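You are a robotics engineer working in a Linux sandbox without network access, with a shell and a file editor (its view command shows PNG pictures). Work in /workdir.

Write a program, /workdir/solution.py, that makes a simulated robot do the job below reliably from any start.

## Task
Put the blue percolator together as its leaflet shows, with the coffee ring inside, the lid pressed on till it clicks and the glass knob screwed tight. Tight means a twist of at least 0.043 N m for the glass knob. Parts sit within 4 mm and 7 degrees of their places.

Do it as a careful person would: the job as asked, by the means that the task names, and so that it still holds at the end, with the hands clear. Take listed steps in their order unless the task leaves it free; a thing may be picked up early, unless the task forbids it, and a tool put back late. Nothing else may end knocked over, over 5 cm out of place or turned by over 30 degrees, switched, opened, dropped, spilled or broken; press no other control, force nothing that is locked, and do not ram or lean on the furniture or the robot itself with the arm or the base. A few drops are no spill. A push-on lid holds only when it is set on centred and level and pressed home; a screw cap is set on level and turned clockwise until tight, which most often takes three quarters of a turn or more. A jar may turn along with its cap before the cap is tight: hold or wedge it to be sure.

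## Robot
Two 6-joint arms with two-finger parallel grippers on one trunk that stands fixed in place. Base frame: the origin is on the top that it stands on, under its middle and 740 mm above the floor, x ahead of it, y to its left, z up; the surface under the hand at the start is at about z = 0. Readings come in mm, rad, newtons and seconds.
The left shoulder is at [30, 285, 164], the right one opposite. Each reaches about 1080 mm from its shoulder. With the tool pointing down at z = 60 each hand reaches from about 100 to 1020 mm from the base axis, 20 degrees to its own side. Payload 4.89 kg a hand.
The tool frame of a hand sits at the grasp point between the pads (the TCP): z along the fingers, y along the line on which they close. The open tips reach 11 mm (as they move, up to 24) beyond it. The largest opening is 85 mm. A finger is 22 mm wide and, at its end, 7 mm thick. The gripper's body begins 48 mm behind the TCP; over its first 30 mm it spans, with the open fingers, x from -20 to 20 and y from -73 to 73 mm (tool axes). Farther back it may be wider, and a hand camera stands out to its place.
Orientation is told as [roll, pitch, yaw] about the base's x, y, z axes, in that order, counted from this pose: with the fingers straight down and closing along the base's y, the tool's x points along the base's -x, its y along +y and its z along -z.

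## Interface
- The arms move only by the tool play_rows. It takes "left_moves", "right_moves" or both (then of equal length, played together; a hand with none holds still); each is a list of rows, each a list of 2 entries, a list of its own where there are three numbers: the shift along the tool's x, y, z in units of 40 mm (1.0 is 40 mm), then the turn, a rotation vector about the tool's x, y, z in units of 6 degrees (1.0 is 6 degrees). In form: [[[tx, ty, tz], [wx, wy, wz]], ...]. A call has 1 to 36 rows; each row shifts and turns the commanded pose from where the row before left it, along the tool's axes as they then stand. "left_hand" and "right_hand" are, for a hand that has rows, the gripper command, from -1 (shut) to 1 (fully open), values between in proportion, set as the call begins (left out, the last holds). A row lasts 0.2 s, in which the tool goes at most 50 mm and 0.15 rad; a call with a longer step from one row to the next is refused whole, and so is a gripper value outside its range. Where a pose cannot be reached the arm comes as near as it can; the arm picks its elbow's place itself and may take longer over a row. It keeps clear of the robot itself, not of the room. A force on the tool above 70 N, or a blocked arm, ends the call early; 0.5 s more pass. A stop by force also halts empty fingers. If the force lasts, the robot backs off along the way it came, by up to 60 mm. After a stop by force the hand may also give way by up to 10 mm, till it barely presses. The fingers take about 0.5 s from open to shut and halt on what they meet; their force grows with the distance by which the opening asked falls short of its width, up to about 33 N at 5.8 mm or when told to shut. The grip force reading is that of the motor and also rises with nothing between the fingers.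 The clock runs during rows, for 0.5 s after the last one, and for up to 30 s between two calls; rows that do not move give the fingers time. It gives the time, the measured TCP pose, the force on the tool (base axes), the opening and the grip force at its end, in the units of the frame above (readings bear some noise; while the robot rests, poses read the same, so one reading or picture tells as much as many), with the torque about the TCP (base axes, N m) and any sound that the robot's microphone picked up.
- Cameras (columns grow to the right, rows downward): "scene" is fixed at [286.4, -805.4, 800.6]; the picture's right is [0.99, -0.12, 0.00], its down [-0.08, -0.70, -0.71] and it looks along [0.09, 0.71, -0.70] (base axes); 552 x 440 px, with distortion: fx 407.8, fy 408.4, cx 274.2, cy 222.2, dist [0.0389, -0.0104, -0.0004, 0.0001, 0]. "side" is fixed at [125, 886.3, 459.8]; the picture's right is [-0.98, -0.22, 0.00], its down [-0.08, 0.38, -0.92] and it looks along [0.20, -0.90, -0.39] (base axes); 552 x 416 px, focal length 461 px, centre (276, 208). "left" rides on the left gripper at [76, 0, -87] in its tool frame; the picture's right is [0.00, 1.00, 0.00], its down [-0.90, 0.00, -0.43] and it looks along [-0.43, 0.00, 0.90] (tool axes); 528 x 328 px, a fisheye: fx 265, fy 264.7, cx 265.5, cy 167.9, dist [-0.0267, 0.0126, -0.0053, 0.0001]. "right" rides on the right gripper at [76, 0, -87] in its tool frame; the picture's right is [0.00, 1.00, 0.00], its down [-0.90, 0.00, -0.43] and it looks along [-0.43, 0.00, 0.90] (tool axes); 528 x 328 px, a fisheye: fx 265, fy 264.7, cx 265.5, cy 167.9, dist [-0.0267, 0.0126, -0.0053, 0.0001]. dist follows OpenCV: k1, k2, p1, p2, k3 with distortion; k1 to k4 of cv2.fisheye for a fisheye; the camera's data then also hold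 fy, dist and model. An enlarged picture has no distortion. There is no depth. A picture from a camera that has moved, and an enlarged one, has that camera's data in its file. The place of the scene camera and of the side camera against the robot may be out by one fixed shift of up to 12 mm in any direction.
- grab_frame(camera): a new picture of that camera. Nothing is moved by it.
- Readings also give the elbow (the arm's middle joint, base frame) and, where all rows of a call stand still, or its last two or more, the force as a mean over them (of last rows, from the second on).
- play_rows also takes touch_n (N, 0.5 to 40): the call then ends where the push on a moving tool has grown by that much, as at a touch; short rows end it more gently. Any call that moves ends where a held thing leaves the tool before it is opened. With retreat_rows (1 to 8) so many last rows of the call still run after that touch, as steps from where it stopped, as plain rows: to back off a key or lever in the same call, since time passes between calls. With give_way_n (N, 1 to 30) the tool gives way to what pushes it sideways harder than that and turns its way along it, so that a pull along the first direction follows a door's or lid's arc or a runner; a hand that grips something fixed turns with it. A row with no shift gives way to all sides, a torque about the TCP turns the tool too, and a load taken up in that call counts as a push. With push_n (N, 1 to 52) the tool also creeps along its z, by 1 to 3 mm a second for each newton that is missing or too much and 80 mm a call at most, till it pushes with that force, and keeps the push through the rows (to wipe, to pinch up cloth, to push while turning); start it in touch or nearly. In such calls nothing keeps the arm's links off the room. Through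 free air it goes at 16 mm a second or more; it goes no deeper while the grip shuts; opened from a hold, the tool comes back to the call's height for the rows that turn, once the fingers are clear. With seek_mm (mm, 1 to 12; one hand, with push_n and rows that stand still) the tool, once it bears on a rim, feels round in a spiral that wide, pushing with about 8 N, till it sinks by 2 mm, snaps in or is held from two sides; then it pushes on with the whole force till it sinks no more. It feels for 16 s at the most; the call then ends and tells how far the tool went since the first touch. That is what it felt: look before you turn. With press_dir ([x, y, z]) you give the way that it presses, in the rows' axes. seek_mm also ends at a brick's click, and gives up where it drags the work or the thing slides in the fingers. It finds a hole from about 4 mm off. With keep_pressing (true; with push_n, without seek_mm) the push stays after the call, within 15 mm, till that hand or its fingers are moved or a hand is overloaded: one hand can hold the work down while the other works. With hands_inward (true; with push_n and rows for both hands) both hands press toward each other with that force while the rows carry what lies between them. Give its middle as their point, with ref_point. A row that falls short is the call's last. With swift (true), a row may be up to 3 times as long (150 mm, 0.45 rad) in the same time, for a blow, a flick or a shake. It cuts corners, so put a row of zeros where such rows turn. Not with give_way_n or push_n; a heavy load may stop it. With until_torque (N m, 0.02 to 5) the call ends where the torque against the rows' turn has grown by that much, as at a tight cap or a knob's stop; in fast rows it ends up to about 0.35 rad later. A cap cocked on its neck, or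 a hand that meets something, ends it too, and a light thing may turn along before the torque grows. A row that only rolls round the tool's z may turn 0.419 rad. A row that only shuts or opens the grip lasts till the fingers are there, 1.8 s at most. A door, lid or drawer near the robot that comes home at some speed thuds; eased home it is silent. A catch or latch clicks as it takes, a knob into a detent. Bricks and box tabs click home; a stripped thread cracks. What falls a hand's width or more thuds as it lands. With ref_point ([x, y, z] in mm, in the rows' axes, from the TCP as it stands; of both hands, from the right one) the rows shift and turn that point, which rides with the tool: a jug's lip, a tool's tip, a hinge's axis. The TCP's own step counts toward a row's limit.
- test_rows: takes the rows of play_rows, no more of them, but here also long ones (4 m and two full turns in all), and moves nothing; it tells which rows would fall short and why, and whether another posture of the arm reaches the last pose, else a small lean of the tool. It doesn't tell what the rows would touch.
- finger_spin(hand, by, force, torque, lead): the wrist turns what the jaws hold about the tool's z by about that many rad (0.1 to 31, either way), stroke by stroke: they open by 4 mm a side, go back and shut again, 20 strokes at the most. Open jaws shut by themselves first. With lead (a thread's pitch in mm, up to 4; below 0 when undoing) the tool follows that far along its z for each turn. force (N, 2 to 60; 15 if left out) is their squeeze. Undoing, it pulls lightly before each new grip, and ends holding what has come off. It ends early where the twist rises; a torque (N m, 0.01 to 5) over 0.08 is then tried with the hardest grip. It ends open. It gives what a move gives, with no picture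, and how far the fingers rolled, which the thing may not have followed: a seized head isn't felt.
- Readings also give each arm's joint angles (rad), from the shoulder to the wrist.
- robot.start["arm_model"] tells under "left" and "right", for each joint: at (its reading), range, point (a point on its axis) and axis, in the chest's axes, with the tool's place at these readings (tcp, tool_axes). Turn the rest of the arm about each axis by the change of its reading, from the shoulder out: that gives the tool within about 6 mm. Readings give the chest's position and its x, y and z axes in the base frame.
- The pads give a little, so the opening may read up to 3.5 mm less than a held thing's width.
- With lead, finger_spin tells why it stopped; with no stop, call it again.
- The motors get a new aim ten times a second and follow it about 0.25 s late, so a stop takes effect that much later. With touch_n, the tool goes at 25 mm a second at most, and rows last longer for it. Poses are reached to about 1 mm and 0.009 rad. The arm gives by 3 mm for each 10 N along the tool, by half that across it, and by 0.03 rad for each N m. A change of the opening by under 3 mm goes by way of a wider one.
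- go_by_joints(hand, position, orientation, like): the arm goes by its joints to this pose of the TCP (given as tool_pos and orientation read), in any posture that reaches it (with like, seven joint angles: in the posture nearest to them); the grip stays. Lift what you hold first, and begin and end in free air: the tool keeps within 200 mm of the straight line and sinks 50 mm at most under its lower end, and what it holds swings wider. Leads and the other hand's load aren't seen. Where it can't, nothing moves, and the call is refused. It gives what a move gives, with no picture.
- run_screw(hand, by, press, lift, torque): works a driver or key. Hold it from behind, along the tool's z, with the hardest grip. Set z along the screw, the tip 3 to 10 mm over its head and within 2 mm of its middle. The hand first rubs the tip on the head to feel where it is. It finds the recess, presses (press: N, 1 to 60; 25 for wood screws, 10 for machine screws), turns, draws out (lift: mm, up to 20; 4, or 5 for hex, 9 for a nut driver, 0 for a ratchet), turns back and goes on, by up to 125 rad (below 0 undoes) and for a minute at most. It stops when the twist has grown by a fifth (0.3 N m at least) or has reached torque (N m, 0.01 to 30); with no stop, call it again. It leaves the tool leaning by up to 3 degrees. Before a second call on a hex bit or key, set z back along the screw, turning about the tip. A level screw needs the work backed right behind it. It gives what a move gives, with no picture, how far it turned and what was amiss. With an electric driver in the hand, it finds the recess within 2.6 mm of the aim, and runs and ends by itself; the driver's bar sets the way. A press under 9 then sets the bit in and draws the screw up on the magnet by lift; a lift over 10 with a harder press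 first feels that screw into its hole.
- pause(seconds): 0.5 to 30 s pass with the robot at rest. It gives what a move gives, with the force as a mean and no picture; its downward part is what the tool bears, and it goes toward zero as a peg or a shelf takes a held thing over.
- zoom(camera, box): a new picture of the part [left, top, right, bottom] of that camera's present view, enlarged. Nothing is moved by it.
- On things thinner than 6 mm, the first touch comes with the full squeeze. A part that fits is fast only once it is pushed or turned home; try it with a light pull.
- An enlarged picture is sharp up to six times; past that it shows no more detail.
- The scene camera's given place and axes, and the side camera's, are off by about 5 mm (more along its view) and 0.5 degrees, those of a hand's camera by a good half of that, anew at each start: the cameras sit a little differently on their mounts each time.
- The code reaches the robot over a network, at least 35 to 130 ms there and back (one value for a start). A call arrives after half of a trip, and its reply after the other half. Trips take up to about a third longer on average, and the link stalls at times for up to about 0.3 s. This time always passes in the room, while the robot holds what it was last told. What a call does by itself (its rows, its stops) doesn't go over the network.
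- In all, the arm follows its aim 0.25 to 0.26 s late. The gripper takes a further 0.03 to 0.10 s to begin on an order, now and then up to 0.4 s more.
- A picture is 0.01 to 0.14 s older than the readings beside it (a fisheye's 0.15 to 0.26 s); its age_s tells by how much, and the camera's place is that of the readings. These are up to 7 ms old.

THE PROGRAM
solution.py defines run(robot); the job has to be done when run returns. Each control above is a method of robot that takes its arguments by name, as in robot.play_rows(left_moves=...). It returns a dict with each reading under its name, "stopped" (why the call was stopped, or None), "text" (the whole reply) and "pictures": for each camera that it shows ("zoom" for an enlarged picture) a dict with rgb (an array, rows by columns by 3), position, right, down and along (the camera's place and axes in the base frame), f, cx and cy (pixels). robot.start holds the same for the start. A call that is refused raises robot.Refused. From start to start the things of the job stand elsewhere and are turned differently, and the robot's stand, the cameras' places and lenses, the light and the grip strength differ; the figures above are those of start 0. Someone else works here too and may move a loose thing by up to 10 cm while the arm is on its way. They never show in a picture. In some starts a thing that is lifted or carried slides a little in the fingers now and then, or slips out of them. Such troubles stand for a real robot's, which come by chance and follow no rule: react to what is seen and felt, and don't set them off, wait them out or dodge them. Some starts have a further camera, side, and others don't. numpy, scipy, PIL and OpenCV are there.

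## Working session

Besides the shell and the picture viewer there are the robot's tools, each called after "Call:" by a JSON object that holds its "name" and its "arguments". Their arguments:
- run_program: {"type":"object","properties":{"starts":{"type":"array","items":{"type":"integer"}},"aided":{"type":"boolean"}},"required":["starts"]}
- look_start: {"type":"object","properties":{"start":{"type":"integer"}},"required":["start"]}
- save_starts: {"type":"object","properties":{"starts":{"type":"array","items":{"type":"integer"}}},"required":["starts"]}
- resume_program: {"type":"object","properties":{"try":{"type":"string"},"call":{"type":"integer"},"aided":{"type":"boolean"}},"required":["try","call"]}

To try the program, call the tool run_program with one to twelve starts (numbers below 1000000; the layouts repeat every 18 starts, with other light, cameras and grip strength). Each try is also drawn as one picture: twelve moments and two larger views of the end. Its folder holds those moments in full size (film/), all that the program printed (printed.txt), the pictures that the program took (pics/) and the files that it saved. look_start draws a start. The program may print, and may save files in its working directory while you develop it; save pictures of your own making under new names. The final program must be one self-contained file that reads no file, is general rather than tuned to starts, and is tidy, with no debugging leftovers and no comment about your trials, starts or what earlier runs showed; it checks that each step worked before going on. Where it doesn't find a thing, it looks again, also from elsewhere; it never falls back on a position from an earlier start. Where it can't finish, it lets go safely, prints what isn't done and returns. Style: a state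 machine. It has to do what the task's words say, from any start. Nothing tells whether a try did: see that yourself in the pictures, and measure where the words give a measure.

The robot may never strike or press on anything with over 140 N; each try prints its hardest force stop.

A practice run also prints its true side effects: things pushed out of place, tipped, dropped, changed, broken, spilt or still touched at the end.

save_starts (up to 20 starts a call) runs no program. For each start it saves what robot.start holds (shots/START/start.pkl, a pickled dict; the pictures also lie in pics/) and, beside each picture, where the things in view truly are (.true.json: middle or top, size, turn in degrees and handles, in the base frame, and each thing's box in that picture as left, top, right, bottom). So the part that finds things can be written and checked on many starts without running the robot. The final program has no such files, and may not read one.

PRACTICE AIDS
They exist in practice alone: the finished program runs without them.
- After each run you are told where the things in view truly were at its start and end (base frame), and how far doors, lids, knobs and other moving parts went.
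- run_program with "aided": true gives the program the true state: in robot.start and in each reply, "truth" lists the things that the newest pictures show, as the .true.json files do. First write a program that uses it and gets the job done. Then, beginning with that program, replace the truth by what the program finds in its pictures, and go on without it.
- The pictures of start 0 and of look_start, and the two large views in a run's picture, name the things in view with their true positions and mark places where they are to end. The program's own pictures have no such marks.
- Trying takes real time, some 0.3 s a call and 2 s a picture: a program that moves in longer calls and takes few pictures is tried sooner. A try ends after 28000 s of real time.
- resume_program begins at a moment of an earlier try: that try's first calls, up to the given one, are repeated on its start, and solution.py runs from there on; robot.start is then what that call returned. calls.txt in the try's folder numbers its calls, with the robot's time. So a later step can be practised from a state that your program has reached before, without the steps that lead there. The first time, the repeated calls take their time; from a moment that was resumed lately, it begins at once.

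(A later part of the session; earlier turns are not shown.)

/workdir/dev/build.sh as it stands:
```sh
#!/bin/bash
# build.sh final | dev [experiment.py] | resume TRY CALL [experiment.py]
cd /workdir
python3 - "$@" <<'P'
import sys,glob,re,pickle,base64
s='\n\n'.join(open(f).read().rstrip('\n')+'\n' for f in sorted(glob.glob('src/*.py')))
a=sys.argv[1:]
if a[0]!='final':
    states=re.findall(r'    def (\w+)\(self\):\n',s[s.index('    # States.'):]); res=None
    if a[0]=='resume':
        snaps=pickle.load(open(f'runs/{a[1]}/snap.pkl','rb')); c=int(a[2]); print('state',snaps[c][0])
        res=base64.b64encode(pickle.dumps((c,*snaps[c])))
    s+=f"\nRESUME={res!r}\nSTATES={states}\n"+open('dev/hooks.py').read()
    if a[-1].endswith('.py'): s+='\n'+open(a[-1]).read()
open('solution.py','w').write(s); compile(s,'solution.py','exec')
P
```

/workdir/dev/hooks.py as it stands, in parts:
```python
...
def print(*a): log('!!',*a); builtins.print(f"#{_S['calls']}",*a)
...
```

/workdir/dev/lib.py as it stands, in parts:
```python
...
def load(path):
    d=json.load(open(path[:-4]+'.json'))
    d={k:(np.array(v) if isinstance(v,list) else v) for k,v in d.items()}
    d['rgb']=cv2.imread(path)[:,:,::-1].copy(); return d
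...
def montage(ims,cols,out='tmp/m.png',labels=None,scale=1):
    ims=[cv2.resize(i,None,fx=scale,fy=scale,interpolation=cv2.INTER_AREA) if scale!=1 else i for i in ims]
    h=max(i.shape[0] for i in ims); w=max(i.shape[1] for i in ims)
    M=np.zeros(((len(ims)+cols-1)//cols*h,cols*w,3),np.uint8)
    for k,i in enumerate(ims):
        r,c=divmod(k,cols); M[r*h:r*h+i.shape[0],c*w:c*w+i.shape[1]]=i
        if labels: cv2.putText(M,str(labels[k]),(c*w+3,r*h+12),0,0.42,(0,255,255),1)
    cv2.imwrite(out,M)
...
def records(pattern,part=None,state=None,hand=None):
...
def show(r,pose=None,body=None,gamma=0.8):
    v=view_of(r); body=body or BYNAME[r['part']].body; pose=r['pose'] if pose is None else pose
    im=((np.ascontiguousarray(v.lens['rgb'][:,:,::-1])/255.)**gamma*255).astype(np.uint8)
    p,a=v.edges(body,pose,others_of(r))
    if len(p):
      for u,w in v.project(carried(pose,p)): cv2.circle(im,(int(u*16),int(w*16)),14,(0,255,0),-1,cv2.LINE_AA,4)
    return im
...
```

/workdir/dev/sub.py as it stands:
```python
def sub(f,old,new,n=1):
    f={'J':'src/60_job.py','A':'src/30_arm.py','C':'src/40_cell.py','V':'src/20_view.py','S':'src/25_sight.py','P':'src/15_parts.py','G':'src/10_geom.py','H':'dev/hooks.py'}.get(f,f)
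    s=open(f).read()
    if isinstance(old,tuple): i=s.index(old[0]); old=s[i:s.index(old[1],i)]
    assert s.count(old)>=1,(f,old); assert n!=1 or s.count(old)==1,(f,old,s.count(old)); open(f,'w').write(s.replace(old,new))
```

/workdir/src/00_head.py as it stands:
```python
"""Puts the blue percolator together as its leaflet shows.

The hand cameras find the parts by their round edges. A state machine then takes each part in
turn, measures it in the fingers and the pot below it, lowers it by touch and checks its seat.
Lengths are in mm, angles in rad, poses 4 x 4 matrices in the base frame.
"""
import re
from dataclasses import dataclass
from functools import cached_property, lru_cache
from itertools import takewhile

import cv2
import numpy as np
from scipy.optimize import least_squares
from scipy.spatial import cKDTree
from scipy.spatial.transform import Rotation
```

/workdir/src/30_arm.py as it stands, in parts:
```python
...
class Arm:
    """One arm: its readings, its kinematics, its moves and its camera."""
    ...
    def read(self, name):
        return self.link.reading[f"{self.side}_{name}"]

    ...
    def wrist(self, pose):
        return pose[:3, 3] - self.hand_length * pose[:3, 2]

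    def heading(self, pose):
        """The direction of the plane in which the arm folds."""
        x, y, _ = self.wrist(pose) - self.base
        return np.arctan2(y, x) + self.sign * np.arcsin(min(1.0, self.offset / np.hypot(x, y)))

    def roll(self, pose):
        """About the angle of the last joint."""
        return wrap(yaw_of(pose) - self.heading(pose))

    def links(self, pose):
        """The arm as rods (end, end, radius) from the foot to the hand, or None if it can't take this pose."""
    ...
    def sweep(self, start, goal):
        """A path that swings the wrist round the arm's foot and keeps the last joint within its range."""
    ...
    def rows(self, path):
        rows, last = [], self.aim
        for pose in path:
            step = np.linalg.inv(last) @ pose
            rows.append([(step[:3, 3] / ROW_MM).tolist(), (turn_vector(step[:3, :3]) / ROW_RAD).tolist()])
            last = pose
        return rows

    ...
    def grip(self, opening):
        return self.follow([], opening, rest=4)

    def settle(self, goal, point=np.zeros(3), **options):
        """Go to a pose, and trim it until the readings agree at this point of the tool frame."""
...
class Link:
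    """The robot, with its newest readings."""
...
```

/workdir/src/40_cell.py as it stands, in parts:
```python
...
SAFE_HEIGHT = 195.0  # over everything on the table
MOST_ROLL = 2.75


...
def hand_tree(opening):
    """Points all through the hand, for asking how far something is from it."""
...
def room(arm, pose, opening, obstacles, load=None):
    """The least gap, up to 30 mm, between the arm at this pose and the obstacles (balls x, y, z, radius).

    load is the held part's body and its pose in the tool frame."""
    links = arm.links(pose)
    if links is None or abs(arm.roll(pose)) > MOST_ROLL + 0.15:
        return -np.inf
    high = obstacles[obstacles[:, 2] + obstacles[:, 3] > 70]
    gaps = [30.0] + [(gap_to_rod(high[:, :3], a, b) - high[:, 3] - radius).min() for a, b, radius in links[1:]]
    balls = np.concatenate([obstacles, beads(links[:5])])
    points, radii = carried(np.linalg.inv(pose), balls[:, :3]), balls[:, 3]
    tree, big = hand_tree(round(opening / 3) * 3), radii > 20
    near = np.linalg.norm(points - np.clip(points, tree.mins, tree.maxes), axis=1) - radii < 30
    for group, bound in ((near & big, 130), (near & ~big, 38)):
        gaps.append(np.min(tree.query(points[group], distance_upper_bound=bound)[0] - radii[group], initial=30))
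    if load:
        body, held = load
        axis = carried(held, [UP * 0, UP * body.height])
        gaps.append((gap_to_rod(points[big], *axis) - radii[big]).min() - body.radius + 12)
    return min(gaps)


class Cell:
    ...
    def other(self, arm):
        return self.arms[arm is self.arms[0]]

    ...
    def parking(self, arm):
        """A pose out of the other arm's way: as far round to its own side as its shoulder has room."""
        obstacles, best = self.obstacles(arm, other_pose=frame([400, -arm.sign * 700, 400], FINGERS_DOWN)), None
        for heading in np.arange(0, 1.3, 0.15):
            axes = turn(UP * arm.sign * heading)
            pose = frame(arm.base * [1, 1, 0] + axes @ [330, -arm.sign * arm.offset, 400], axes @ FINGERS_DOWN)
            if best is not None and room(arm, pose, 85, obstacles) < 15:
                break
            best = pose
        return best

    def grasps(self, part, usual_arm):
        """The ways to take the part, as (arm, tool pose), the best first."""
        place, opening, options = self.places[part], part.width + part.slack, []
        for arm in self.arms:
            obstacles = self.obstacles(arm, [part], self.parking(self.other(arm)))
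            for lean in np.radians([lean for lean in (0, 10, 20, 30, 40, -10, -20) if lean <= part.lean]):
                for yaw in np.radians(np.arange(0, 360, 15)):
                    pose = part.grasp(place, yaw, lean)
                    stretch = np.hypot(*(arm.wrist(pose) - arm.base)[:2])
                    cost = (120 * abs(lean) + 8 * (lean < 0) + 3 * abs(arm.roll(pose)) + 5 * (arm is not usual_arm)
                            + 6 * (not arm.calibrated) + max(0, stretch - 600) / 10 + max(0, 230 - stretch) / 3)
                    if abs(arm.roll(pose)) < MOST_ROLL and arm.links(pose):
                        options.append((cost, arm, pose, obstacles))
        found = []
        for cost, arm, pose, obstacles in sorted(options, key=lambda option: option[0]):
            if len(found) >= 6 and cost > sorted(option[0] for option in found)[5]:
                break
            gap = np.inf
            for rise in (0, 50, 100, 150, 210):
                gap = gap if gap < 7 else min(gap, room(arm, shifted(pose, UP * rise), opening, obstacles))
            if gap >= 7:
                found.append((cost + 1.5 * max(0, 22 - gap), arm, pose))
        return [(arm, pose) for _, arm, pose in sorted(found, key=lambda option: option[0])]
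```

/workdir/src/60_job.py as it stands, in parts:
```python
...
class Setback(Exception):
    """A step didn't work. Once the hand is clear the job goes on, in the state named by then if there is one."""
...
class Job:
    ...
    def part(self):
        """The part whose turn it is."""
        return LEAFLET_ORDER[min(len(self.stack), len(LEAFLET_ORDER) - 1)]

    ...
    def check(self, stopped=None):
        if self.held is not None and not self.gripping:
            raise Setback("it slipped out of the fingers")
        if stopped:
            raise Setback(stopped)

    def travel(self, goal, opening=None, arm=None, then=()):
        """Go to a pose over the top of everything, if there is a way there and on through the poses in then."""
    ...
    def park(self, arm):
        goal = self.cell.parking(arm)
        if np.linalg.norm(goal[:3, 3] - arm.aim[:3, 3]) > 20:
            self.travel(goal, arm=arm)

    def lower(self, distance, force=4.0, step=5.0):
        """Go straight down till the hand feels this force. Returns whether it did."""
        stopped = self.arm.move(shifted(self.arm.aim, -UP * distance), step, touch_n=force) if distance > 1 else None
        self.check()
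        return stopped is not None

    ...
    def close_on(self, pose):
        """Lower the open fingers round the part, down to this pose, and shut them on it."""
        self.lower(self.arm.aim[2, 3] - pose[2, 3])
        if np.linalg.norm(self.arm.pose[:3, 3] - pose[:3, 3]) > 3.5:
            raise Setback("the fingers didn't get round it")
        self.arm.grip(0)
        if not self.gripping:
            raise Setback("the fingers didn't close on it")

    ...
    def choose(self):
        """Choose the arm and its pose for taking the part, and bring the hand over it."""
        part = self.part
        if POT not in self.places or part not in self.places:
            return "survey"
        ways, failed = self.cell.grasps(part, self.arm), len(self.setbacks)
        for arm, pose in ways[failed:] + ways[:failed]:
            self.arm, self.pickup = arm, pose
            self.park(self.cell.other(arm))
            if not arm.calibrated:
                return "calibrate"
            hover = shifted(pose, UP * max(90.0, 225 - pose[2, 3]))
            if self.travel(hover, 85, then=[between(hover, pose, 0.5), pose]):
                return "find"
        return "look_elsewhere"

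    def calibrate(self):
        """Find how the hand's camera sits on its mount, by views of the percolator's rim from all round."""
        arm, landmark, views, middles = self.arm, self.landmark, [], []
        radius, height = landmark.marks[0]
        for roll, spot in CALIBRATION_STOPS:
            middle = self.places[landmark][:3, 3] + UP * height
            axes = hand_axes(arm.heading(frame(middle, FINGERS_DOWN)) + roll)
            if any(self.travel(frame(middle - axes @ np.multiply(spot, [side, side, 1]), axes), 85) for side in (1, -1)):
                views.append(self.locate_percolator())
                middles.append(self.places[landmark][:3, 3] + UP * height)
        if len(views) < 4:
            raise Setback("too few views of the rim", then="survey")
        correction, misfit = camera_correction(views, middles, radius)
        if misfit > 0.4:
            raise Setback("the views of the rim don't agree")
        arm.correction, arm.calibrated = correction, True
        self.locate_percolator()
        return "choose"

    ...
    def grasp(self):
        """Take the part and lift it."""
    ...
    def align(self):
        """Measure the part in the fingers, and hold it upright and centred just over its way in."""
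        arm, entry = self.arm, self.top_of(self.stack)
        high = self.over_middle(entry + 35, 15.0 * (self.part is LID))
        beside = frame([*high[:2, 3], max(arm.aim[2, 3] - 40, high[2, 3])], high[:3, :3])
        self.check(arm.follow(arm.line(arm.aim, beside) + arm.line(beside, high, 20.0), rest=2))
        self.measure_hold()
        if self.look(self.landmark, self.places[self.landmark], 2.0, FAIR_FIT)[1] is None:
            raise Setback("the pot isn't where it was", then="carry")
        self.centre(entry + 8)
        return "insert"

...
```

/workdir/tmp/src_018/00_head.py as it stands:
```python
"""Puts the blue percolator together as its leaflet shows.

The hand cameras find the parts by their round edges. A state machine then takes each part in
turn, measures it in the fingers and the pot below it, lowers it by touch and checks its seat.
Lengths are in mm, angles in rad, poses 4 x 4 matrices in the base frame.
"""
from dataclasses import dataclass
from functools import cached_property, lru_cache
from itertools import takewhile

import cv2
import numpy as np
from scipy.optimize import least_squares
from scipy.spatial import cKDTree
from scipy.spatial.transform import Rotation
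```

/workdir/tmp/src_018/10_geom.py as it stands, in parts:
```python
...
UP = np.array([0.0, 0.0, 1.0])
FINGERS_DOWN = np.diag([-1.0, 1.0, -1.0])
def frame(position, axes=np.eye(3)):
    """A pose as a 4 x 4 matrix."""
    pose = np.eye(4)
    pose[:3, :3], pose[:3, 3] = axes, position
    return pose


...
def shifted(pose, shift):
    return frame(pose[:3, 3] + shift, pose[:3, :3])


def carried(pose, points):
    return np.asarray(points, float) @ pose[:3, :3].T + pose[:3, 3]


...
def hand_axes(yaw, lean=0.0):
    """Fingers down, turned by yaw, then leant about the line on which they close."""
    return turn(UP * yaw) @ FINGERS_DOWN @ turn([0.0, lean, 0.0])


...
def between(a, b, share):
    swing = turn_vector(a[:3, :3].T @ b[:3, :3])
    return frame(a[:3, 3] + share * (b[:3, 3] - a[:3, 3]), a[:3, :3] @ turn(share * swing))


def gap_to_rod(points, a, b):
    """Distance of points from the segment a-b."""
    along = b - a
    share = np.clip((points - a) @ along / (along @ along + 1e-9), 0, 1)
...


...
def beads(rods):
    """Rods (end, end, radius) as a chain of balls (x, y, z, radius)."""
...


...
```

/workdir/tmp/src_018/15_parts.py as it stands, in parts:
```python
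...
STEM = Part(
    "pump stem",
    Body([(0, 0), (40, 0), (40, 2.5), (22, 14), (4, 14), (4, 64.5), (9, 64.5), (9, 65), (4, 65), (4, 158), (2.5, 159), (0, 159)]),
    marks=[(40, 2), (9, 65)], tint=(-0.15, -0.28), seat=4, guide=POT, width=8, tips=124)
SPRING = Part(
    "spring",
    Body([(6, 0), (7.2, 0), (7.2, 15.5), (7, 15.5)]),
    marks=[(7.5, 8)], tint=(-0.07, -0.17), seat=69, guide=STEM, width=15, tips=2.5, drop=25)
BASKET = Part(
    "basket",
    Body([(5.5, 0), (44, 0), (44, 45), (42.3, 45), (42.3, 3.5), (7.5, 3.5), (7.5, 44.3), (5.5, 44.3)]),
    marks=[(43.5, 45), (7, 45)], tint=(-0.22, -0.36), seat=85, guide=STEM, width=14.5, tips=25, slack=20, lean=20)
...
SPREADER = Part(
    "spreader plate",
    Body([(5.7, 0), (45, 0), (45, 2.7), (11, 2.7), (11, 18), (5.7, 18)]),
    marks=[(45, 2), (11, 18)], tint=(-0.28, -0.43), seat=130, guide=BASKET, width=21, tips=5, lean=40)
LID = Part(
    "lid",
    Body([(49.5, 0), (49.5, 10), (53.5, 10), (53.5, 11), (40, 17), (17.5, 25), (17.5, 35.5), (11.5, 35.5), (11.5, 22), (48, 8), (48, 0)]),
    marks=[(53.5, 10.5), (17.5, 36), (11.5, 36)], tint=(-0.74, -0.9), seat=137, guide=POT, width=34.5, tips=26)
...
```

```bash
cd /workdir && python3 - <<'P'
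exec(open('dev/lib.py').read())
R=[r for r in records('026_start38',part='stem') if r['call'] in (57,67,74,77,80)]
montage([show(r) for r in R],3,labels=[f"{r['call']} {r['q']:.2f}" for r in R])
for r in R: print(r['call'],r['thing'])
P
```

```text
57 {'name': 'pump stem', 'centre': [284.0, -55.0, 229.0], 'size': [80.0, 80.0, 159.0], 'yaw': -116.0, 'tilt': 0, 'foot_top_z': [150.0, 309.0]}
67 {'name': 'pump stem', 'centre': [288.0, -54.0, 239.0], 'size': [80.0, 80.0, 159.0], 'yaw': -116.0, 'tilt': 0, 'foot_top_z': [159.0, 318.0]}
74 {'name': 'pump stem', 'centre': [284.0, -55.0, 87.0], 'size': [80.0, 80.0, 159.0], 'yaw': -112.0, 'tilt': 5, 'foot_top_z': [3.0, 171.0]}
77 {'name': 'pump stem', 'centre': [284.0, -55.0, 87.0], 'size': [80.0, 80.0, 159.0], 'yaw': -112.0, 'tilt': 5, 'foot_top_z': [3.0, 171.0]}
80 {'name': 'pump stem', 'centre': [284.0, -55.0, 87.0], 'size': [80.0, 80.0, 159.0], 'yaw': -112.0, 'tilt': 5, 'foot_top_z': [3.0, 171.0]}
```

View /workdir/tmp/m.png

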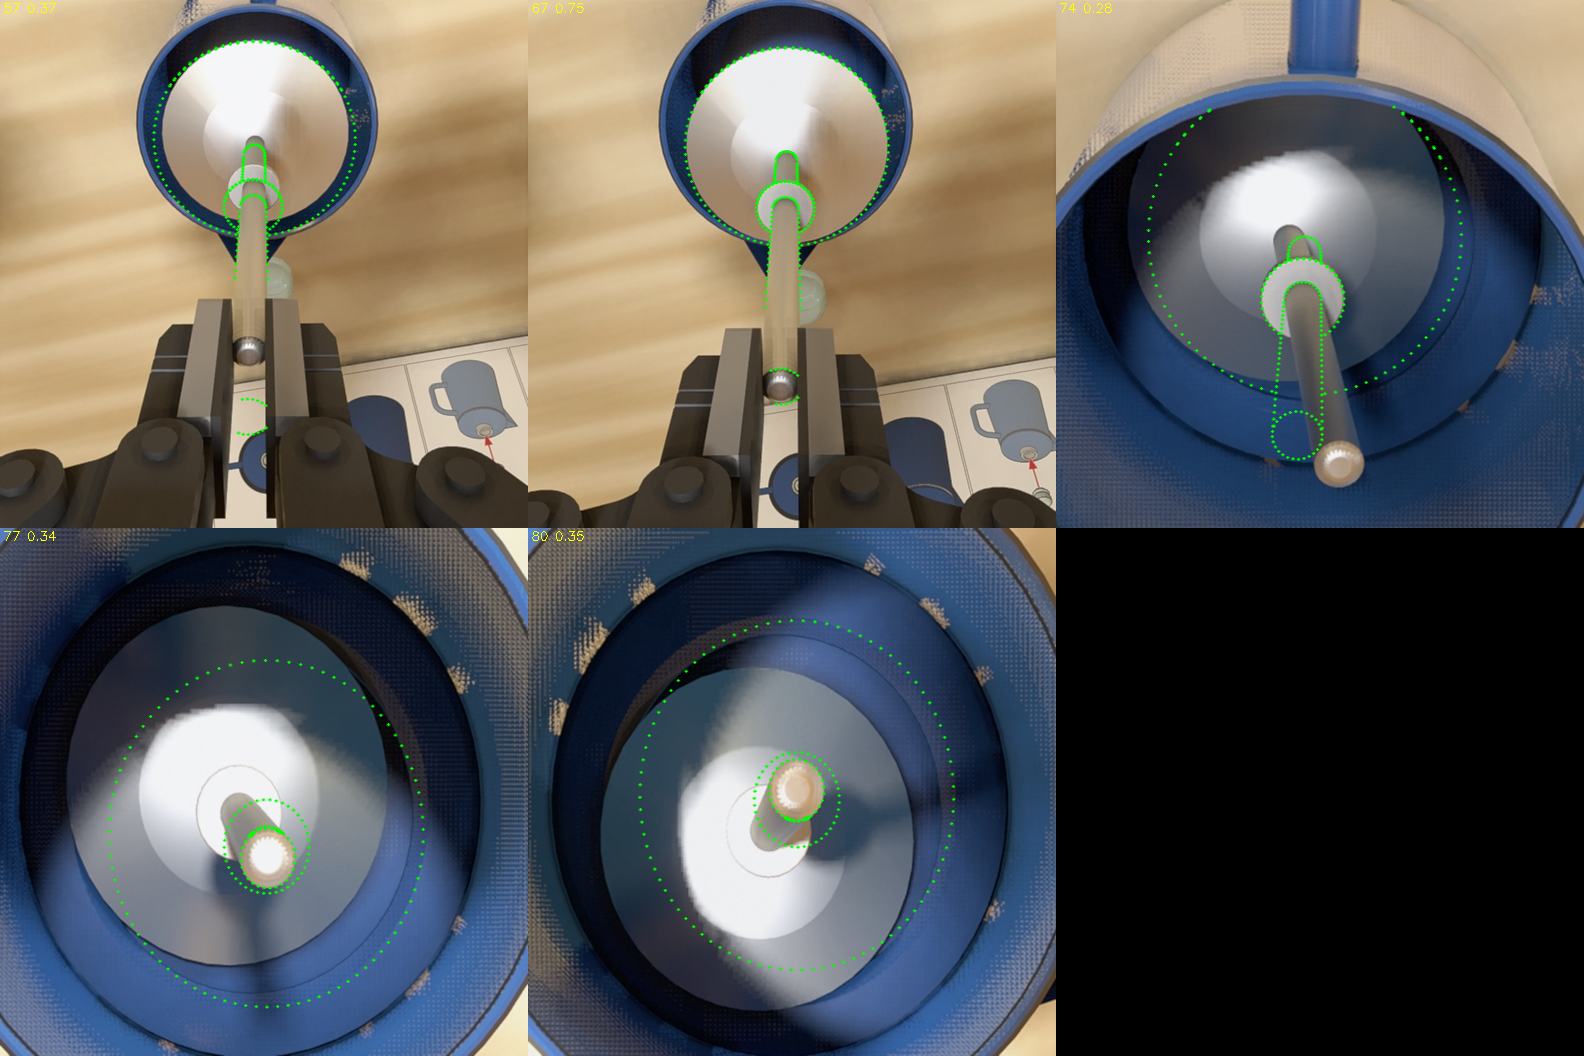

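```bash
cd /workdir && sed -i 's/r\[.file.\]=files\[r\[.call.\]\]/r["file"]=files.get(r["call"])/' dev/lib.py && python3 - <<'P'
exec(open('dev/lib.py').read())
# all slides seen in hand
for r in records('0[12]*',hand=True):
    if r['truth'] is None: continue
    dz=r['truth'][2]-r['place'][2,3]
    if abs(dz)>2.5: print(r['run'],r['call'],r['state'],r['part'],round(dz,1),'q',round(r['q'],2),'err',(r['pose'][:3,3]-r['truth']).round(1),r['tilt'])
P
grep -h -B1 "slipped" runs/02*/log.txt | cut -c1-200; sed -n 76,84p runs/026_start46/calls.txt | cut -c1-300; ls runs/026_start46
```

```text
017_start18 83 align spring 3.6 q 0.66 err [-0.9  0.4  0.9] 6
017_start18 115 carry basket 2.7 q 0.55 err [ 0.5  0.8 -2.6] 0
017_start18 118 align basket 2.6 q 0.57 err [ 1.  -0.  -2.8] 0
018_start19 130 align basket -3.0 q 0.58 err [-0.6 -1.3 -3.4] 0
018_start25 82 align spring 5.1 q 0.56 err [  0.9  -6.8 -13.5] 1
018_start25 91 carry spring 13.1 q 0.51 err [  1.3  -6.5 -13.8] 1
018_start25 94 carry spring 13.0 q 0.51 err [  1.5  -6.5 -13. ] 0
018_start25 97 carry spring 13.3 q 0.44 err [-0.1 -2.3 -5.5] 0
018_start25 100 carry spring 13.2 q 0.49 err [ 0.8 -4.1 -8.6] 1
018_start25 103 carry spring 13.3 q 0.48 err [ 0.7 -4.  -8.4] 1
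018_start25 106 carry spring 13.5 q 0.47 err [ 0.3 -4.  -8.7] 1
018_start25 109 carry spring 13.5 q 0.47 err [ 0.1 -3.1 -5.9] 0
018_start27 83 align spring 7.0 q 0.59 err [-1.3 -0.6 -2. ] 1
018_start27 110 align basket 3.0 q 0.55 err [-0.3 -0.7 -3.1] 0
018_start27 231 align glass knob 2.6 q 0.43 err [ 0.6 -1.3 -1.9] 0
018_start29 98 align spring 14.4 q 0.54 err [ -0.4  -2.1 -10.2] 1
018_start29 101 carry spring 14.5 q 0.46 err [ -0.8  -4.5 -10.3] 1
018_start29 104 carry spring 14.4 q 0.47 err [ -1.7  -3.6 -10.2] 1
018_start29 107 carry spring 14.4 q 0.46 err [-1.1 -4.3 -9.9] 1
018_start29 110 carry spring 14.5 q 0.46 err [ -1.   -3.8 -10.3] 1
018_start29 113 carry spring 14.7 q 0.47 err [-1.  -3.1 -9.3] 0
018_start29 116 carry spring 14.5 q 0.46 err [ -0.7  -4.1 -10.3] 1
018_start30 85 align spring 3.4 q 0.56 err [ 0.7  0.4 -2.9] 1
018_start30 125 align basket 2.7 q 0.56 err [ 0.2  0.1 -2.6] 0
018_start30 156 align coffee ring 2.5 q 0.59 err [ 0.3  1.7 -0.9] 1
018_start30 255 align lid -9.0 q 0.46 err [ 1.  -0.3  3.4] 5
020_start36 62 align pump stem -2.9 q 0.66 err [-2.2 -0.3  2.4] 1
020_start36 197 align spreader plate 5.4 q 0.32 err [ 4.8 -0.8 -5.3] 0
020_start48 106 carry basket -13.2 q 0.65 err [ 1.2 -0.4  0.1] 1
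020_start48 198 carry lid -3.4 q 0.78 err [-0.7  0.2 -0.1] 0
021_start37 119 align basket -2.8 q 0.72 err [ 0.3 -0.6  0.2] 0
021_start37 300 align glass knob -2.6 q 0.62 err [ 0.3  1.1 -0.7] 1
021_start47 60 align pump stem -3.8 q 0.74 err [0.7 0.5 1.4] 0
024_start47 136 align glass knob 7.7 q 0.45 err [  0.1   2.4 -17.2] 0
026_start38 57 align pump stem -29.8 q 0.37 err [-1.8  0.3 20.7] 0
026_start38 67 align pump stem -21.2 q 0.75 err [-0.1 -0.8  3.4] 0
026_start39 145 align basket -6.1 q 0.67 err [-0.2 -0.4  1.3] 0
026_start45 113 align basket -6.0 q 0.71 err [-0.3  0.5 -0. ] 0
   #135 p=[149.0, 241.9, 26.0] F=[-1.5, -0.5, -0.8] Tz=0.0 w=85.4 None 
!! coffee ring, grasp: it slipped out of the fingers
--
   #138 p=[388.1, 546.9, 230.0] F=[0.4, 0.4, 0.4] Tz=0.03 w=0.0 row 10 (left hand): the held thing left the tool;  thud
!! coffee ring, carry: it slipped out of the fingers
--
   #209 p=[290.2, -52.6, 202.3] F=[0.3, -0.3, 1.6] Tz=-0.01 w=0.0 row 12 (right hand): TOUCH as was asked; the comma 
!! lid, insert: it slipped out of the fingers
--
   #54 p=[353.6, 46.3, 342.2] F=[-0.2, 0.4, -0.2] Tz=0.0 w=0.2 row 21 (right hand): the held thing left the tool; thud
!! lid, carry: it slipped out of the fingers
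--
   #55 p=[340.1, -473.5, 252.1] F=[-0.3, 0.6, 0.7] Tz=0.02 w=0.1 row 9 (right hand): the held thing left the tool;  
!! lid, carry: it slipped out of the fingers
--
   #71 p=[285.3, -54.3, 301.3] F=[-0.1, 0.3, 0.1] Tz=0.02 w=0.2 row 7 (left hand): the held thing left the tool; t thud
!! pump stem, insert: it slipped out of the fingers
76 122.6 s play_rows
77 122.7 s zoom
78 124.5 s play_rows
79 125.3 s play_rows
80 126.0 s play_rows
81 127.8 s play_rows
82 129.3 s play_rows
83 133.5 s play_rows
84 134.1 s test_rows
calls.txt
film
film.png
log.txt
pics
printed.txt
rec.pkl
snap.pkl
solution.py
```

```bash
cd /workdir && cat dev/t5.py; python3 - <<'P'
exec(open('dev/lib.py').read())
S=pickle.load(open('runs/026_start42/snap.pkl','rb'))
z=pickle.loads(S[24][1]); print(S[24][0])
for a in z['arms']: print(a['side'],a['aim'].round(2),a['base'],a['offset'])
print({k:v[:3,3].round() for k,v in z['places'].items()})
print(z['reading']['right_elbow'],z['reading']['right_joint angles'] if 'right_joint angles' in z['reading'] else list(z['reading']))
P
ls runs/026_start42/film; grep -h "test_rows" runs/02[1-6]*/log.txt | sed 's/.*(row [0-9]*: //; s/;.*//' | sort | uniq -c
```

```text
from lib import *
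class R: pass
for s in range(18):
    r=R(); r.start=pickle.load(open(f'shots/{s}/start.pkl','rb')); T={}
    for f in glob.glob(f'shots/{s}/pics/*.true.json'):
        for t in json.load(open(f))['things']: T[t['name']]=t
    if s==13: T['basket spring']=dict(centre=[116,160,8],foot_top_z=[0,16])
    link=Link(r); arms=[Arm(link,'left'),Arm(link,'right')]; cell=Cell(arms)
    for n,p in P.items(): cell.places[p]=frame(true_place(T,n),turn(UP*np.radians(T[NAMES[n]]['yaw'] if n=='pot' else 0)))
    arm=None; out=[]; t0=time.time()
    for p in LEAFLET_ORDER[1:]:
        g=cell.grasps(p,arm)
        if not g: out.append(KEY[p]+' NONE'); del cell.places[p]; continue
        arm,pose=g[0]; arm.calibrated=True
        ob=cell.obstacles(arm,[p],cell.parking(cell.other(arm)))
        gap=min(room(arm,shifted(pose,UP*z),p.width+p.slack,ob) for z in (0,50,100,150,210))
        lean=np.degrees(np.arcsin(pose[2,0]))
        out.append(f"{KEY[p][:4]} {arm.side[0]}{'' if abs(lean)<1 else ' L%d'%round(lean)} g{gap:.0f} r{np.hypot(*(arm.wrist(pose)-arm.base)[:2]):.0f}")
        del cell.places[p]
    print(s,' | '.join(out),round(time.time()-t0))
calibrate
left [[ -1.   0.   0. 430.]
 [  0.   1.   0. 286.]
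 [  0.   0.  -1. 400.]
 [  0.   0.   0.   1.]] [ 60.1 420.1 164.1] 133.94395999999998
right [[-3.6000e-01  9.3000e-01  0.0000e+00  3.0457e+02]
 [ 9.3000e-01  3.6000e-01  0.0000e+00 -6.7892e+02]
 [ 0.0000e+00  0.0000e+00 -1.0000e+00  4.0000e+02]
 [ 0.0000e+00  0.0000e+00  0.0000e+00  1.0000e+00]] [  60.1 -419.9  164.1] 133.99761
{'glass knob': array([322.,  36.,   0.]), 'lid': array([ 454., -254.,    0.]), 'pot': array([ 186., -134.,    0.]), 'coffee ring': array([350., 278.,   0.]), 'spreader plate': array([180.,  98.,   0.]), 'basket': array([450., 128.,   0.]), 'spring': array([192., 200.,   0.]), 'pump stem': array([324., 168.,   0.])}
[11.7, -273.0, 558.6] [-1.203, -0.37, 0.0, 1.731, 1.361, 1.569, 0.0]
00_0s.png
01_12s.png
02_45s.png
03_56s.png
04_67s.png
05_81s.png
06_104s.png
07_135s.png
08_152s.png
09_173s.png
10_219s.png
11_233s.png
     28 the arm would meet the other arm
     35 the arm would meet the robot's body
```

View /workdir/runs/026_start42/film.png

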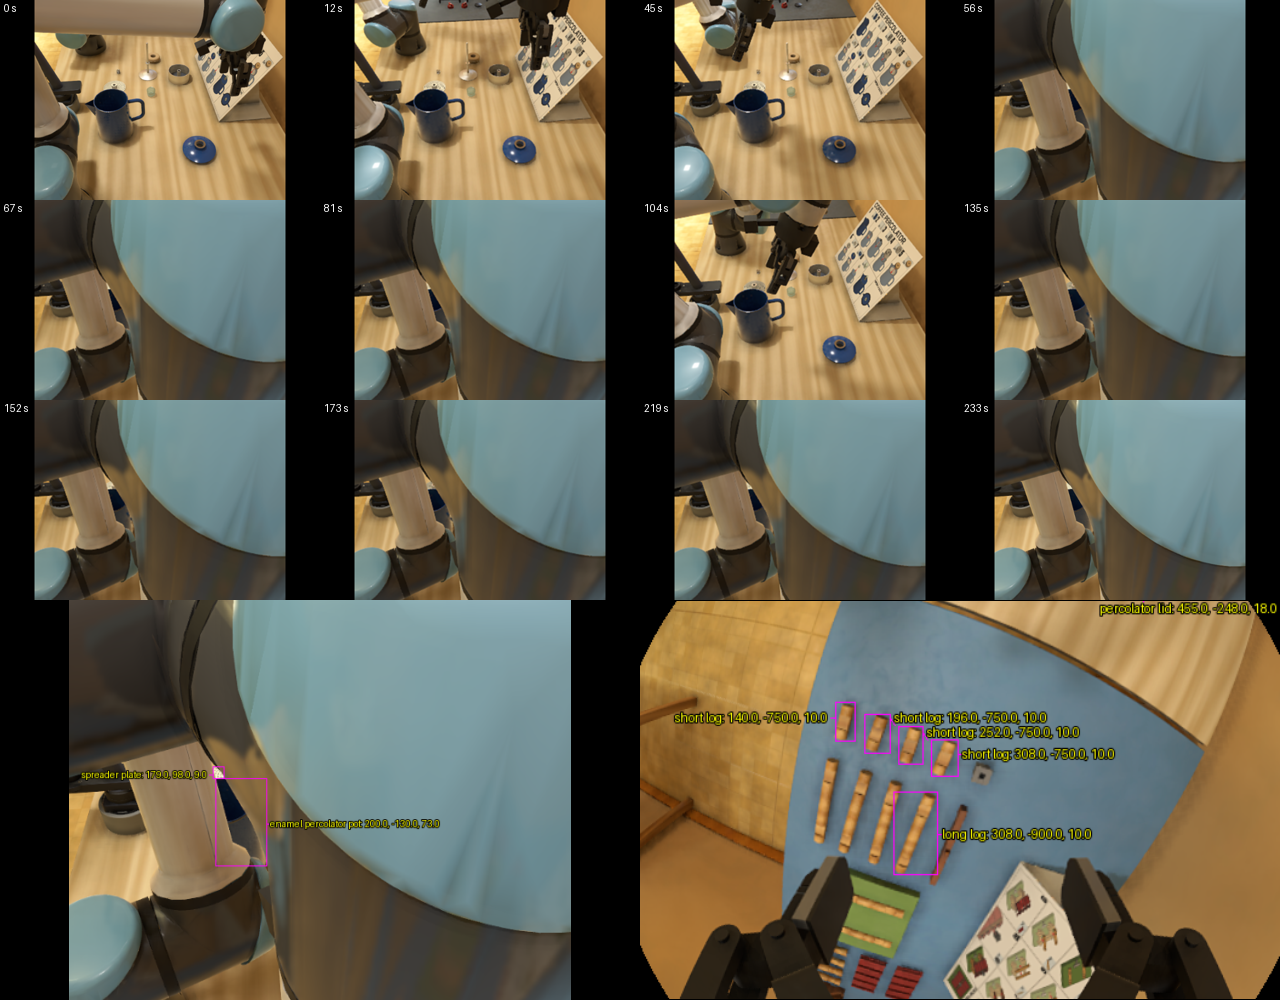

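```bash
cd /workdir && python3 - <<'P'
exec(open('dev/sub.py').read())
sub('src/00_head.py','import re\n','import heapq\nimport re\n')
sub('src/00_head.py','from itertools import takewhile','from itertools import chain, islice, takewhile')
sub('C','[330, -arm.sign * arm.offset, 400]','[480, -arm.sign * arm.offset, 400]')
s=open('src/40_cell.py').read(); i=s.index('    def grasps(')
open('src/40_cell.py','w').write(s[:i]+'''    def grasps(self, part, usual_arm):
        """Yields the ways to take the part, as (arm, tool pose), the best first."""
        place, opening, options = self.places[part], part.width + part.slack, []
        obstacles = {arm: self.obstacles(arm, [part], self.parking(self.other(arm))) for arm in self.arms}
        for arm in self.arms:
            for lean in np.radians([lean for lean in (0, 10, 20, 30, 40, -10, -20) if lean <= part.lean]):
                for yaw in np.radians(np.arange(0, 360, 15)):
                    pose = part.grasp(place, yaw, lean)
                    stretch = np.hypot(*(arm.wrist(pose) - arm.base)[:2])
                    cost = (120 * abs(lean) + 8 * (lean < 0) + 3 * abs(arm.roll(pose)) + 5 * (arm is not usual_arm)
                            + 6 * (not arm.calibrated) + max(0, stretch - 600) / 10 + max(0, 230 - stretch) / 3)
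                    if abs(arm.roll(pose)) < MOST_ROLL and arm.links(pose):
                        heapq.heappush(options, (cost, len(options), False, arm, pose))
        while options:
            cost, number, checked, arm, pose = heapq.heappop(options)
            if checked:
                yield arm, pose
                continue
            gap = np.inf
            for rise in (0, 50, 100, 150, 210):
                gap = gap if gap < 7 else min(gap, room(arm, shifted(pose, UP * rise), opening, obstacles[arm]))
            if gap >= 7:
                heapq.heappush(options, (cost + 1.5 * max(0, 22 - gap), number, True, arm, pose))
''')
sub('J','''        ways, failed = self.cell.grasps(part, self.arm), len(self.setbacks)
        for arm, pose in ways[failed:] + ways[:failed]:
''','''        ways = self.cell.grasps(part, self.arm)
        failed = list(islice(ways, len(self.setbacks)))
        for arm, pose in chain(ways, failed):
''')
sub('J','''            axes = hand_axes(arm.heading(frame(middle, FINGERS_DOWN)) + roll)
            if any(self.travel(frame(middle - axes @ np.multiply(spot, [side, side, 1]), axes), 85) for side in (1, -1)):
''','''            turns = [hand_axes(arm.heading(frame(middle, FINGERS_DOWN)) + roll + more) for more in (0, 0.35, -0.35)]
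            if any(self.travel(frame(middle - axes @ np.multiply(spot, [side, side, 1]), axes), 85) for axes in turns for side in (1, -1)):
''')
sub('J','15.0 * (self.part is LID)','15.0 * (self.part in (SPREADER, LID))')
sub('J',('        self.lower(self.arm.aim[2, 3] - pose[2, 3])\n','        self.arm.grip(0)'),'''        if self.lower(self.arm.aim[2, 3] - pose[2, 3]) and self.arm.pose[2, 3] - pose[2, 3] > 3:
            raise Setback("the fingers didn't get round it")
        self.check(self.arm.settle(pose))
''')
sub('P','width=8, tips=124','width=8, tips=104')
P
cat > dev/e_self.py <<'P'
def before(j,state):
    if state=='choose' and not _S.get('did'):
        _S['did']=1; arm=j.cell.arms[1]; j.park(j.cell.arms[0]); j.travel(frame([400,-330,330],FINGERS_DOWN),85,arm=arm)
        rng=np.random.default_rng(0); out=[]
        while len(out)<400:
            r=rng.uniform(125,260); a=rng.uniform(-0.3,1.4); part=[LID,SPRING,BASKET,STEM][rng.integers(4)]
            pose=part.grasp(frame([arm.base[0]+r*np.cos(a),arm.base[1]+r*np.sin(a),0]),rng.uniform(0,6.28),np.radians(rng.choice([0,10,20,30])))
            far=np.array([[5000.,0,100,30]])
            if abs(arm.roll(pose))>MOST_ROLL or not arm.links(pose): continue
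            g=min(room(arm,shifted(pose,UP*z),part.width+part.slack,far) for z in (0,50,100,150,210))
            if g<5: continue
            hover=shifted(pose,UP*max(90,225-pose[2,3])); path=arm.sweep(arm.aim,hover); path=path[::-1][::int(np.ceil(len(path)/10))][::-1]+[between(hover,pose,.5),pose]
            t=j.link.robot.test_rows(right_moves=arm.rows(path))['text']
            out.append((pose,part.name,g,len(path),t))
        pickle.dump(out,open('self.pkl','wb')); return 'end'
P
dev/build.sh dev dev/e_self.py
```

```text
(no output)
```

Call:
{"name": "run_program", "arguments": {"starts": [51], "aided": true}}

```text
start 51: the program ran to its end; ended at 82 s after 426 calls; force stops 0; side effects: none; picture: runs/027_start51/film.png
truly, at the start (base frame, mm): enamel percolator pot middle [313.0, -24.0, 73.0], turned -58.0 degrees; pump stem middle [135.0, 133.0, 80.0], turned 0.0 degrees; basket spring middle [283.0, 339.0, 8.0], turned -62.0 degrees; coffee basket middle [264.0, 241.0, 23.0], turned 41.0 degrees; coffee filter ring middle [390.0, 288.0, 13.0], turned -54.0 degrees; spreader plate middle [115.0, -127.0, 9.0], turned 27.0 degrees; percolator lid middle [206.0, -369.0, 18.0], turned -178.0 degrees; glass knob middle [313.0, -287.0, 18.0], turned 27.0 degrees; percolator leaflet middle [577.0, 49.0, 133.0], turned -90.0 degrees
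truly, at the end (base frame, mm): enamel percolator pot middle [313.0, -24.0, 73.0], turned -58.0 degrees; pump stem middle [135.0, 133.0, 80.0], turned 0.0 degrees; basket spring middle [283.0, 339.0, 8.0], turned -62.0 degrees; coffee basket middle [264.0, 241.0, 23.0], turned 41.0 degrees; coffee filter ring middle [390.0, 288.0, 13.0], turned -54.0 degrees; spreader plate middle [115.0, -127.0, 9.0], turned 27.0 degrees; percolator lid middle [206.0, -369.0, 18.0], turned -178.0 degrees; glass knob middle [313.0, -287.0, 18.0], turned 27.0 degrees; burner cap middle [390.0, 810.0, 8.0], turned -90.0 degrees; red knob middle [305.0, 810.0, 14.0], turned -40.0 degrees; small grate middle [390.0, 940.0, 21.0], turned -88.0 degrees; red knob middle [220.0, 810.0, 14.0], turned -155.0 degrees; small grate middle [220.0, 940.0, 21.0], turned -92.0 degrees
sounds  calls 26 pics 6 real 183
```

```bash
cd /workdir && python3 - <<'P'
exec(open('dev/lib.py').read())
O=pickle.load(open('runs/027_start51/self.pkl','rb'))
class R: start=pickle.load(open('shots/15/start.pkl','rb'))
arm=Arm(Link(R),'right')
rows=[]
for pose,n,g,L,t in O:
    bad='fall short' in t
    rows.append((bad,g,np.hypot(*(arm.wrist(pose)-arm.base)[:2]),np.degrees(np.arcsin(pose[2,0])),arm.roll(pose),np.hypot(*(pose[:3,3]-arm.base)[:2]),pose[2,3],min(gap_to_rod(carried(pose,hand_tree(60).data),a,b).min()-r for z in (0,) for a,b,r in arm.links(pose)[:3])))
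A=np.array(rows); print(A[:,0].mean())
for k,name,bins in ((1,'gap',[5,10,15,20,25,29.9,31]),(2,'stretch',[160,175,185,200,220,250,400]),(5,'tcp r',[120,140,160,180,200,260]),(7,'foot gap',[0,10,20,30,40,60,200])):
    print(name,[(f"{a}-{b}",int(((A[:,k]>=a)&(A[:,k]<b)).sum()),round(A[(A[:,k]>=a)&(A[:,k]<b),0].mean(),2)) for a,b in zip(bins,bins[1:])])
for (pose,n,g,L,t),r in list(zip(O,A))[:200]:
    if r[0]: print(n,L,r[1:].round(1),t[28:190])
P
```

```text
0.1075
gap [('5-10', 9, np.float64(1.0)), ('10-15', 19, np.float64(0.84)), ('15-20', 5, np.float64(0.2)), ('20-25', 11, np.float64(0.36)), ('25-29.9', 19, np.float64(0.32)), ('29.9-31', 337, np.float64(0.02))]
stretch [('160-175', 0, np.float64(nan)), ('175-185', 5, np.float64(1.0)), ('185-200', 9, np.float64(0.78)), ('200-220', 22, np.float64(0.41)), ('220-250', 104, np.float64(0.08)), ('250-400', 260, np.float64(0.05))]
tcp r [('120-140', 4, np.float64(1.0)), ('140-160', 16, np.float64(0.44)), ('160-180', 32, np.float64(0.19)), ('180-200', 40, np.float64(0.2)), ('200-260', 303, np.float64(0.06))]
foot gap [('0-10', 9, np.float64(1.0)), ('10-20', 23, np.float64(0.61)), ('20-30', 34, np.float64(0.47)), ('30-40', 35, np.float64(0.06)), ('40-60', 53, np.float64(0.0)), ('60-200', 244, np.float64(0.0))]
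spring 12 [  9.  266.6  30.   -0.3 201.1  28.8   9.1]  row 11, 12 (row 11: the arm would meet the robot's body; short by 54.0 mm and 0.0 rad; no clear posture reaches the last pose from here; it does with the tool tu
pump stem 10 [ 21.8 204.   20.    1.4 146.3 130.3  14.1]  row 10 (row 10: the arm would meet the robot's body; short by 31.0 mm and 0.0 rad; no clear posture reaches the last pose from here; it does with the tool turned
basket 9 [  6.8 225.5  30.   -0.8 239.8  51.3  18.6]  row 8, 9 (row 8: the arm would meet the robot's body; short by 74.0 mm and 0.0 rad; no clear posture reaches the last pose from here; it does with the tool turne
spring 11 [1.420e+01 2.561e+02 2.000e+01 1.000e-01 1.841e+02 2.880e+01 1.500e+01]  row 11 (row 11: the arm would meet the robot's body; short by 52.0 mm and 0.0 rad; no clear posture reaches the last pose from here; it does with the tool turned
pump stem 10 [ 30.  204.7   0.    1.8 204.7 128.   29.4]  row 10 (row 10: the arm would meet the robot's body; short by 33.0 mm and 0.0 rad; no clear posture reaches the last pose from here; it does with the tool turned
pump stem 11 [ 14.3 191.2  20.    1.5 143.2 130.3   9. ]  row 10, 11 (row 10: the arm would meet the robot's body; short by 6.0 mm and 0.0 rad; no clear posture reaches the last pose from here; it does with the tool tur
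pump stem 12 [ 11.7 195.3  10.    1.1 155.9 129.5   2.7]  row 11, 12 (row 11: the arm would meet the robot's body; short by 37.0 mm and 0.0 rad; no clear posture reaches the last pose from here; it does with the tool tu
basket 11 [  5.6 210.1  20.   -0.8 219.7  51.3  14.6]  row 10, 11 (row 10: the arm would meet the robot's body; short by 84.0 mm and 0.0 rad; no clear posture reaches the last pose from here; it does with the tool tu
spring 12 [1.000e+01 2.526e+02 2.000e+01 2.000e-01 1.792e+02 2.880e+01 1.130e+01]  row 12 (row 12: the arm would meet the robot's body; short by 61.0 mm and 0.0 rad; no clear posture reaches the last pose from here; it does with the tool turned
pump stem 10 [  6.  184.6  10.   -1.5 214.8 129.5  -0.3]  row 9, 10 (row 9: the arm would meet the robot's body; short by 37.0 mm and 0.0 rad; no clear posture reaches the last pose from here; it does with the tool turn
pump stem 9 [  5.6 181.4   0.    1.2 181.4 128.   -0.7]  row 8, 9 (row 8: the arm would meet the robot's body; short by 48.0 mm and 0.0 rad; no clear posture reaches the last pose from here; it does with the tool turne
basket 10 [ 27.9 225.2   0.   -0.5 225.2  49.   27.7]  row 10 (row 10: the arm would meet the robot's body; short by 4.0 mm and 0.0 rad; no clear posture reaches the last pose from here; it does with the tool turned 
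lid 10 [ 1.370e+01  2.379e+02  1.000e+01 -1.000e-01  2.076e+02  5.050e+01
  1.310e+01]  row 10 (row 10: the arm would meet the robot's body; short by 41.0 mm and 0.0 rad; no clear posture reaches the last pose from here; it does with the tool turned
pump stem 11 [ 30.  209.1  10.   -1.  219.4 129.5  20.5]  row 11 (row 11: the arm would meet the robot's body; short by 48.0 mm and 0.0 rad; no clear posture reaches the last pose from here; it does with the tool turned
lid 10 [ 24.3 237.9  20.    0.8 157.8  51.3  23.9]  row 10 (row 10: the arm would meet the robot's body; short by 83.0 mm and 0.0 rad; another posture of the arm reaches the last pose)
pump stem 10 [7.500e+00 2.167e+02 2.000e+01 1.000e-01 1.537e+02 1.303e+02 1.520e+01]  row 9, 10 (row 9: the arm would meet the robot's body; short by 33.0 mm and 0.0 rad; no clear posture reaches the last pose from here; it does with the tool turn
pump stem 12 [ 30.  202.1   0.    1.5 202.1 128.   25.9]  row 12 (row 12: the arm would meet the robot's body; short by 39.0 mm and 0.0 rad; no clear posture reaches the last pose from here; it does with the tool turned
pump stem 8 [ 10.  178.5   0.   -0.8 178.5 128.    2.9]  row 7, 8 (row 7: the arm would meet the robot's body; short by 36.0 mm and 0.0 rad; no clear posture reaches the last pose from here; it does with the tool turne
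pump stem 10 [ 10.9 178.6   0.    2.3 178.6 128.    3.9]  row 9, 10 (row 9: the arm would meet the robot's body; short by 35.0 mm and 0.0 rad; no clear posture reaches the last pose from here; it does with the tool turn
pump stem 12 [ 13.7 191.6   0.    0.8 191.6 128.   13.1]  row 12 (row 12: the arm would meet the robot's body; short by 26.0 mm and 0.0 rad; no clear posture reaches the last pose from here; it does with the tool turned
lid 9 [ 25.5 256.5  30.   -0.6 237.3  51.3  36.7]  row 8, 9 (row 8: the arm would meet the robot's body; short by 39.0 mm and 0.0 rad; another posture of the arm reaches the last pose)
basket 9 [ 21.9 215.1  10.    0.9 174.3  50.5  20.2]  row 8, 9 (row 8: the arm would meet the robot's body; short by 19.0 mm and 0.0 rad; no clear posture reaches the last pose from here; it does with the tool turne
spring 11 [ 25.3 250.2  30.    0.8 136.2  28.8  24.9]  row 10, 11 (row 10: the arm would meet the robot's body; short by 8.0 mm and 0.0 rad; another posture of the arm reaches the last pose)<stdin>:11: RuntimeWarning: Mean of empty slice.
numpy/_core/_methods.py:144: RuntimeWarning: invalid value encountered in scalar divide
  ret = ret.dtype.type(ret / rcount)
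```

```bash
cd /workdir && python3 - <<'P'
exec(open('dev/sub.py').read())
sub('C','''    balls = np.concatenate([obstacles, beads(links[:5])])
''','''    balls = np.concatenate([obstacles, beads(links[:3]) + [0, 0, 0, OWN_MARGIN], beads(links[3:5])])
''')
sub('C','MOST_ROLL = 2.75\n','OWN_MARGIN = 14.0    # the robot keeps its hand this much further from its own foot and shoulder\nMOST_ROLL = 2.75\n')
sub('dev/t5.py','g=cell.grasps(p,arm)','g=list(islice(cell.grasps(p,arm),10))')
sub('dev/t5.py',''':2]):.0f}")''',''':2]):.0f}"+('' if len(g)==10 else f' N{len(g)}'))''')
P
cd dev && python3 t5.py
```

```text
0 stem l g30 r387 | spri l g30 r260 | bask l g30 r562 | ring l g30 r401 | spre l g30 r529 | lid r g30 r293 | knob l g22 r675 5
1 stem l g22 r192 | spri l g30 r316 | bask l g30 r435 | ring l L10 g24 r239 | spre l g21 r669 | lid r g30 r374 | knob r g30 r442 5
2 stem l g26 r196 | spri l g30 r277 | bask l g30 r340 | ring l g30 r420 | spre r L10 g30 r244 | lid r g30 r273 | knob r g24 r499 6
3 stem l g30 r419 | spri l L-10 g10 r341 | bask l g30 r439 | ring r g30 r636 | spre r g30 r378 | lid r L10 g25 r259 | knob r g27 r414 9
4 stem r g30 r572 | spri l g30 r374 | bask l g26 r225 | ring l g30 r443 | spre r L10 g22 r247 | lid r g30 r302 | knob r g18 r407 6
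5 stem l g30 r347 | spri l g25 r445 | bask l g30 r415 | ring l L10 g30 r280 | spre l g26 r563 | lid l g30 r682 | knob l g30 r573 6
6 stem l g30 r363 | spri l g23 r259 | bask l g30 r486 | ring l g30 r328 | spre l g30 r343 | lid r g30 r431 | knob r g30 r529 5
7 stem l g30 r317 | spri l g13 r490 | bask r g30 r669 | ring r g30 r548 | spre l g29 r668 | lid r L20 g22 r243 | knob r L10 g28 r235 8
8 stem r g30 r598 | spri l g23 r415 | bask l g30 r459 | ring l L10 g30 r278 | spre r L10 g30 r276 | lid r g30 r374 | knob r g30 r281 5
9 stem l g30 r414 | spri l L-10 g30 r237 | bask l g30 r514 | ring l g30 r348 | spre r g30 r253 | lid r g30 r298 | knob r L30 g15 r252 N9 6
10 stem r g30 r436 | spri r g30 r467 | bask r g30 r634 | ring l g23 r281 | spre r L20 g26 r239 | lid r g30 r451 | knob r g30 r353 6
11 stem l g30 r280 | spri l L10 g30 r275 | bask l g30 r449 | ring l g30 r327 | spre l g30 r422 | lid l g27 r661 | knob r L20 g25 r248 6
12 stem r g30 r592 | spri l g27 r455 | bask l g28 r438 | ring l g30 r252 | spre l g30 r437 | lid r g30 r346 | knob r L40 g14 r279 N4 6
13 stem r g22 r421 | spri r g30 r583 | bask l g30 r357 | ring l L10 g30 r239 | spre l g30 r474 | lid r g30 r369 | knob r g30 r267 4
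14 stem l g30 r437 | spri l g30 r291 | bask r g30 r625 | ring l g30 r456 | spre l g30 r612 | lid r g30 r302 | knob l g21 r666 5
15 stem l g30 r297 | spri l L10 g22 r268 | bask l g30 r271 | ring l g30 r355 | spre l g24 r550 | lid r L20 g17 r237 | knob r g30 r286 6
16 stem r g30 r550 | spri l L10 g26 r255 | bask l g30 r436 | ring l g27 r519 | spre r L10 g29 r247 | lid r g30 r403 | knob r g30 r247 6
17 stem l g30 r364 | spri l g30 r284 | bask l L10 g21 r218 | ring l g28 r366 | spre l L-20 g29 r605 | lid l g30 r711 | knob l g26 r488 6
```

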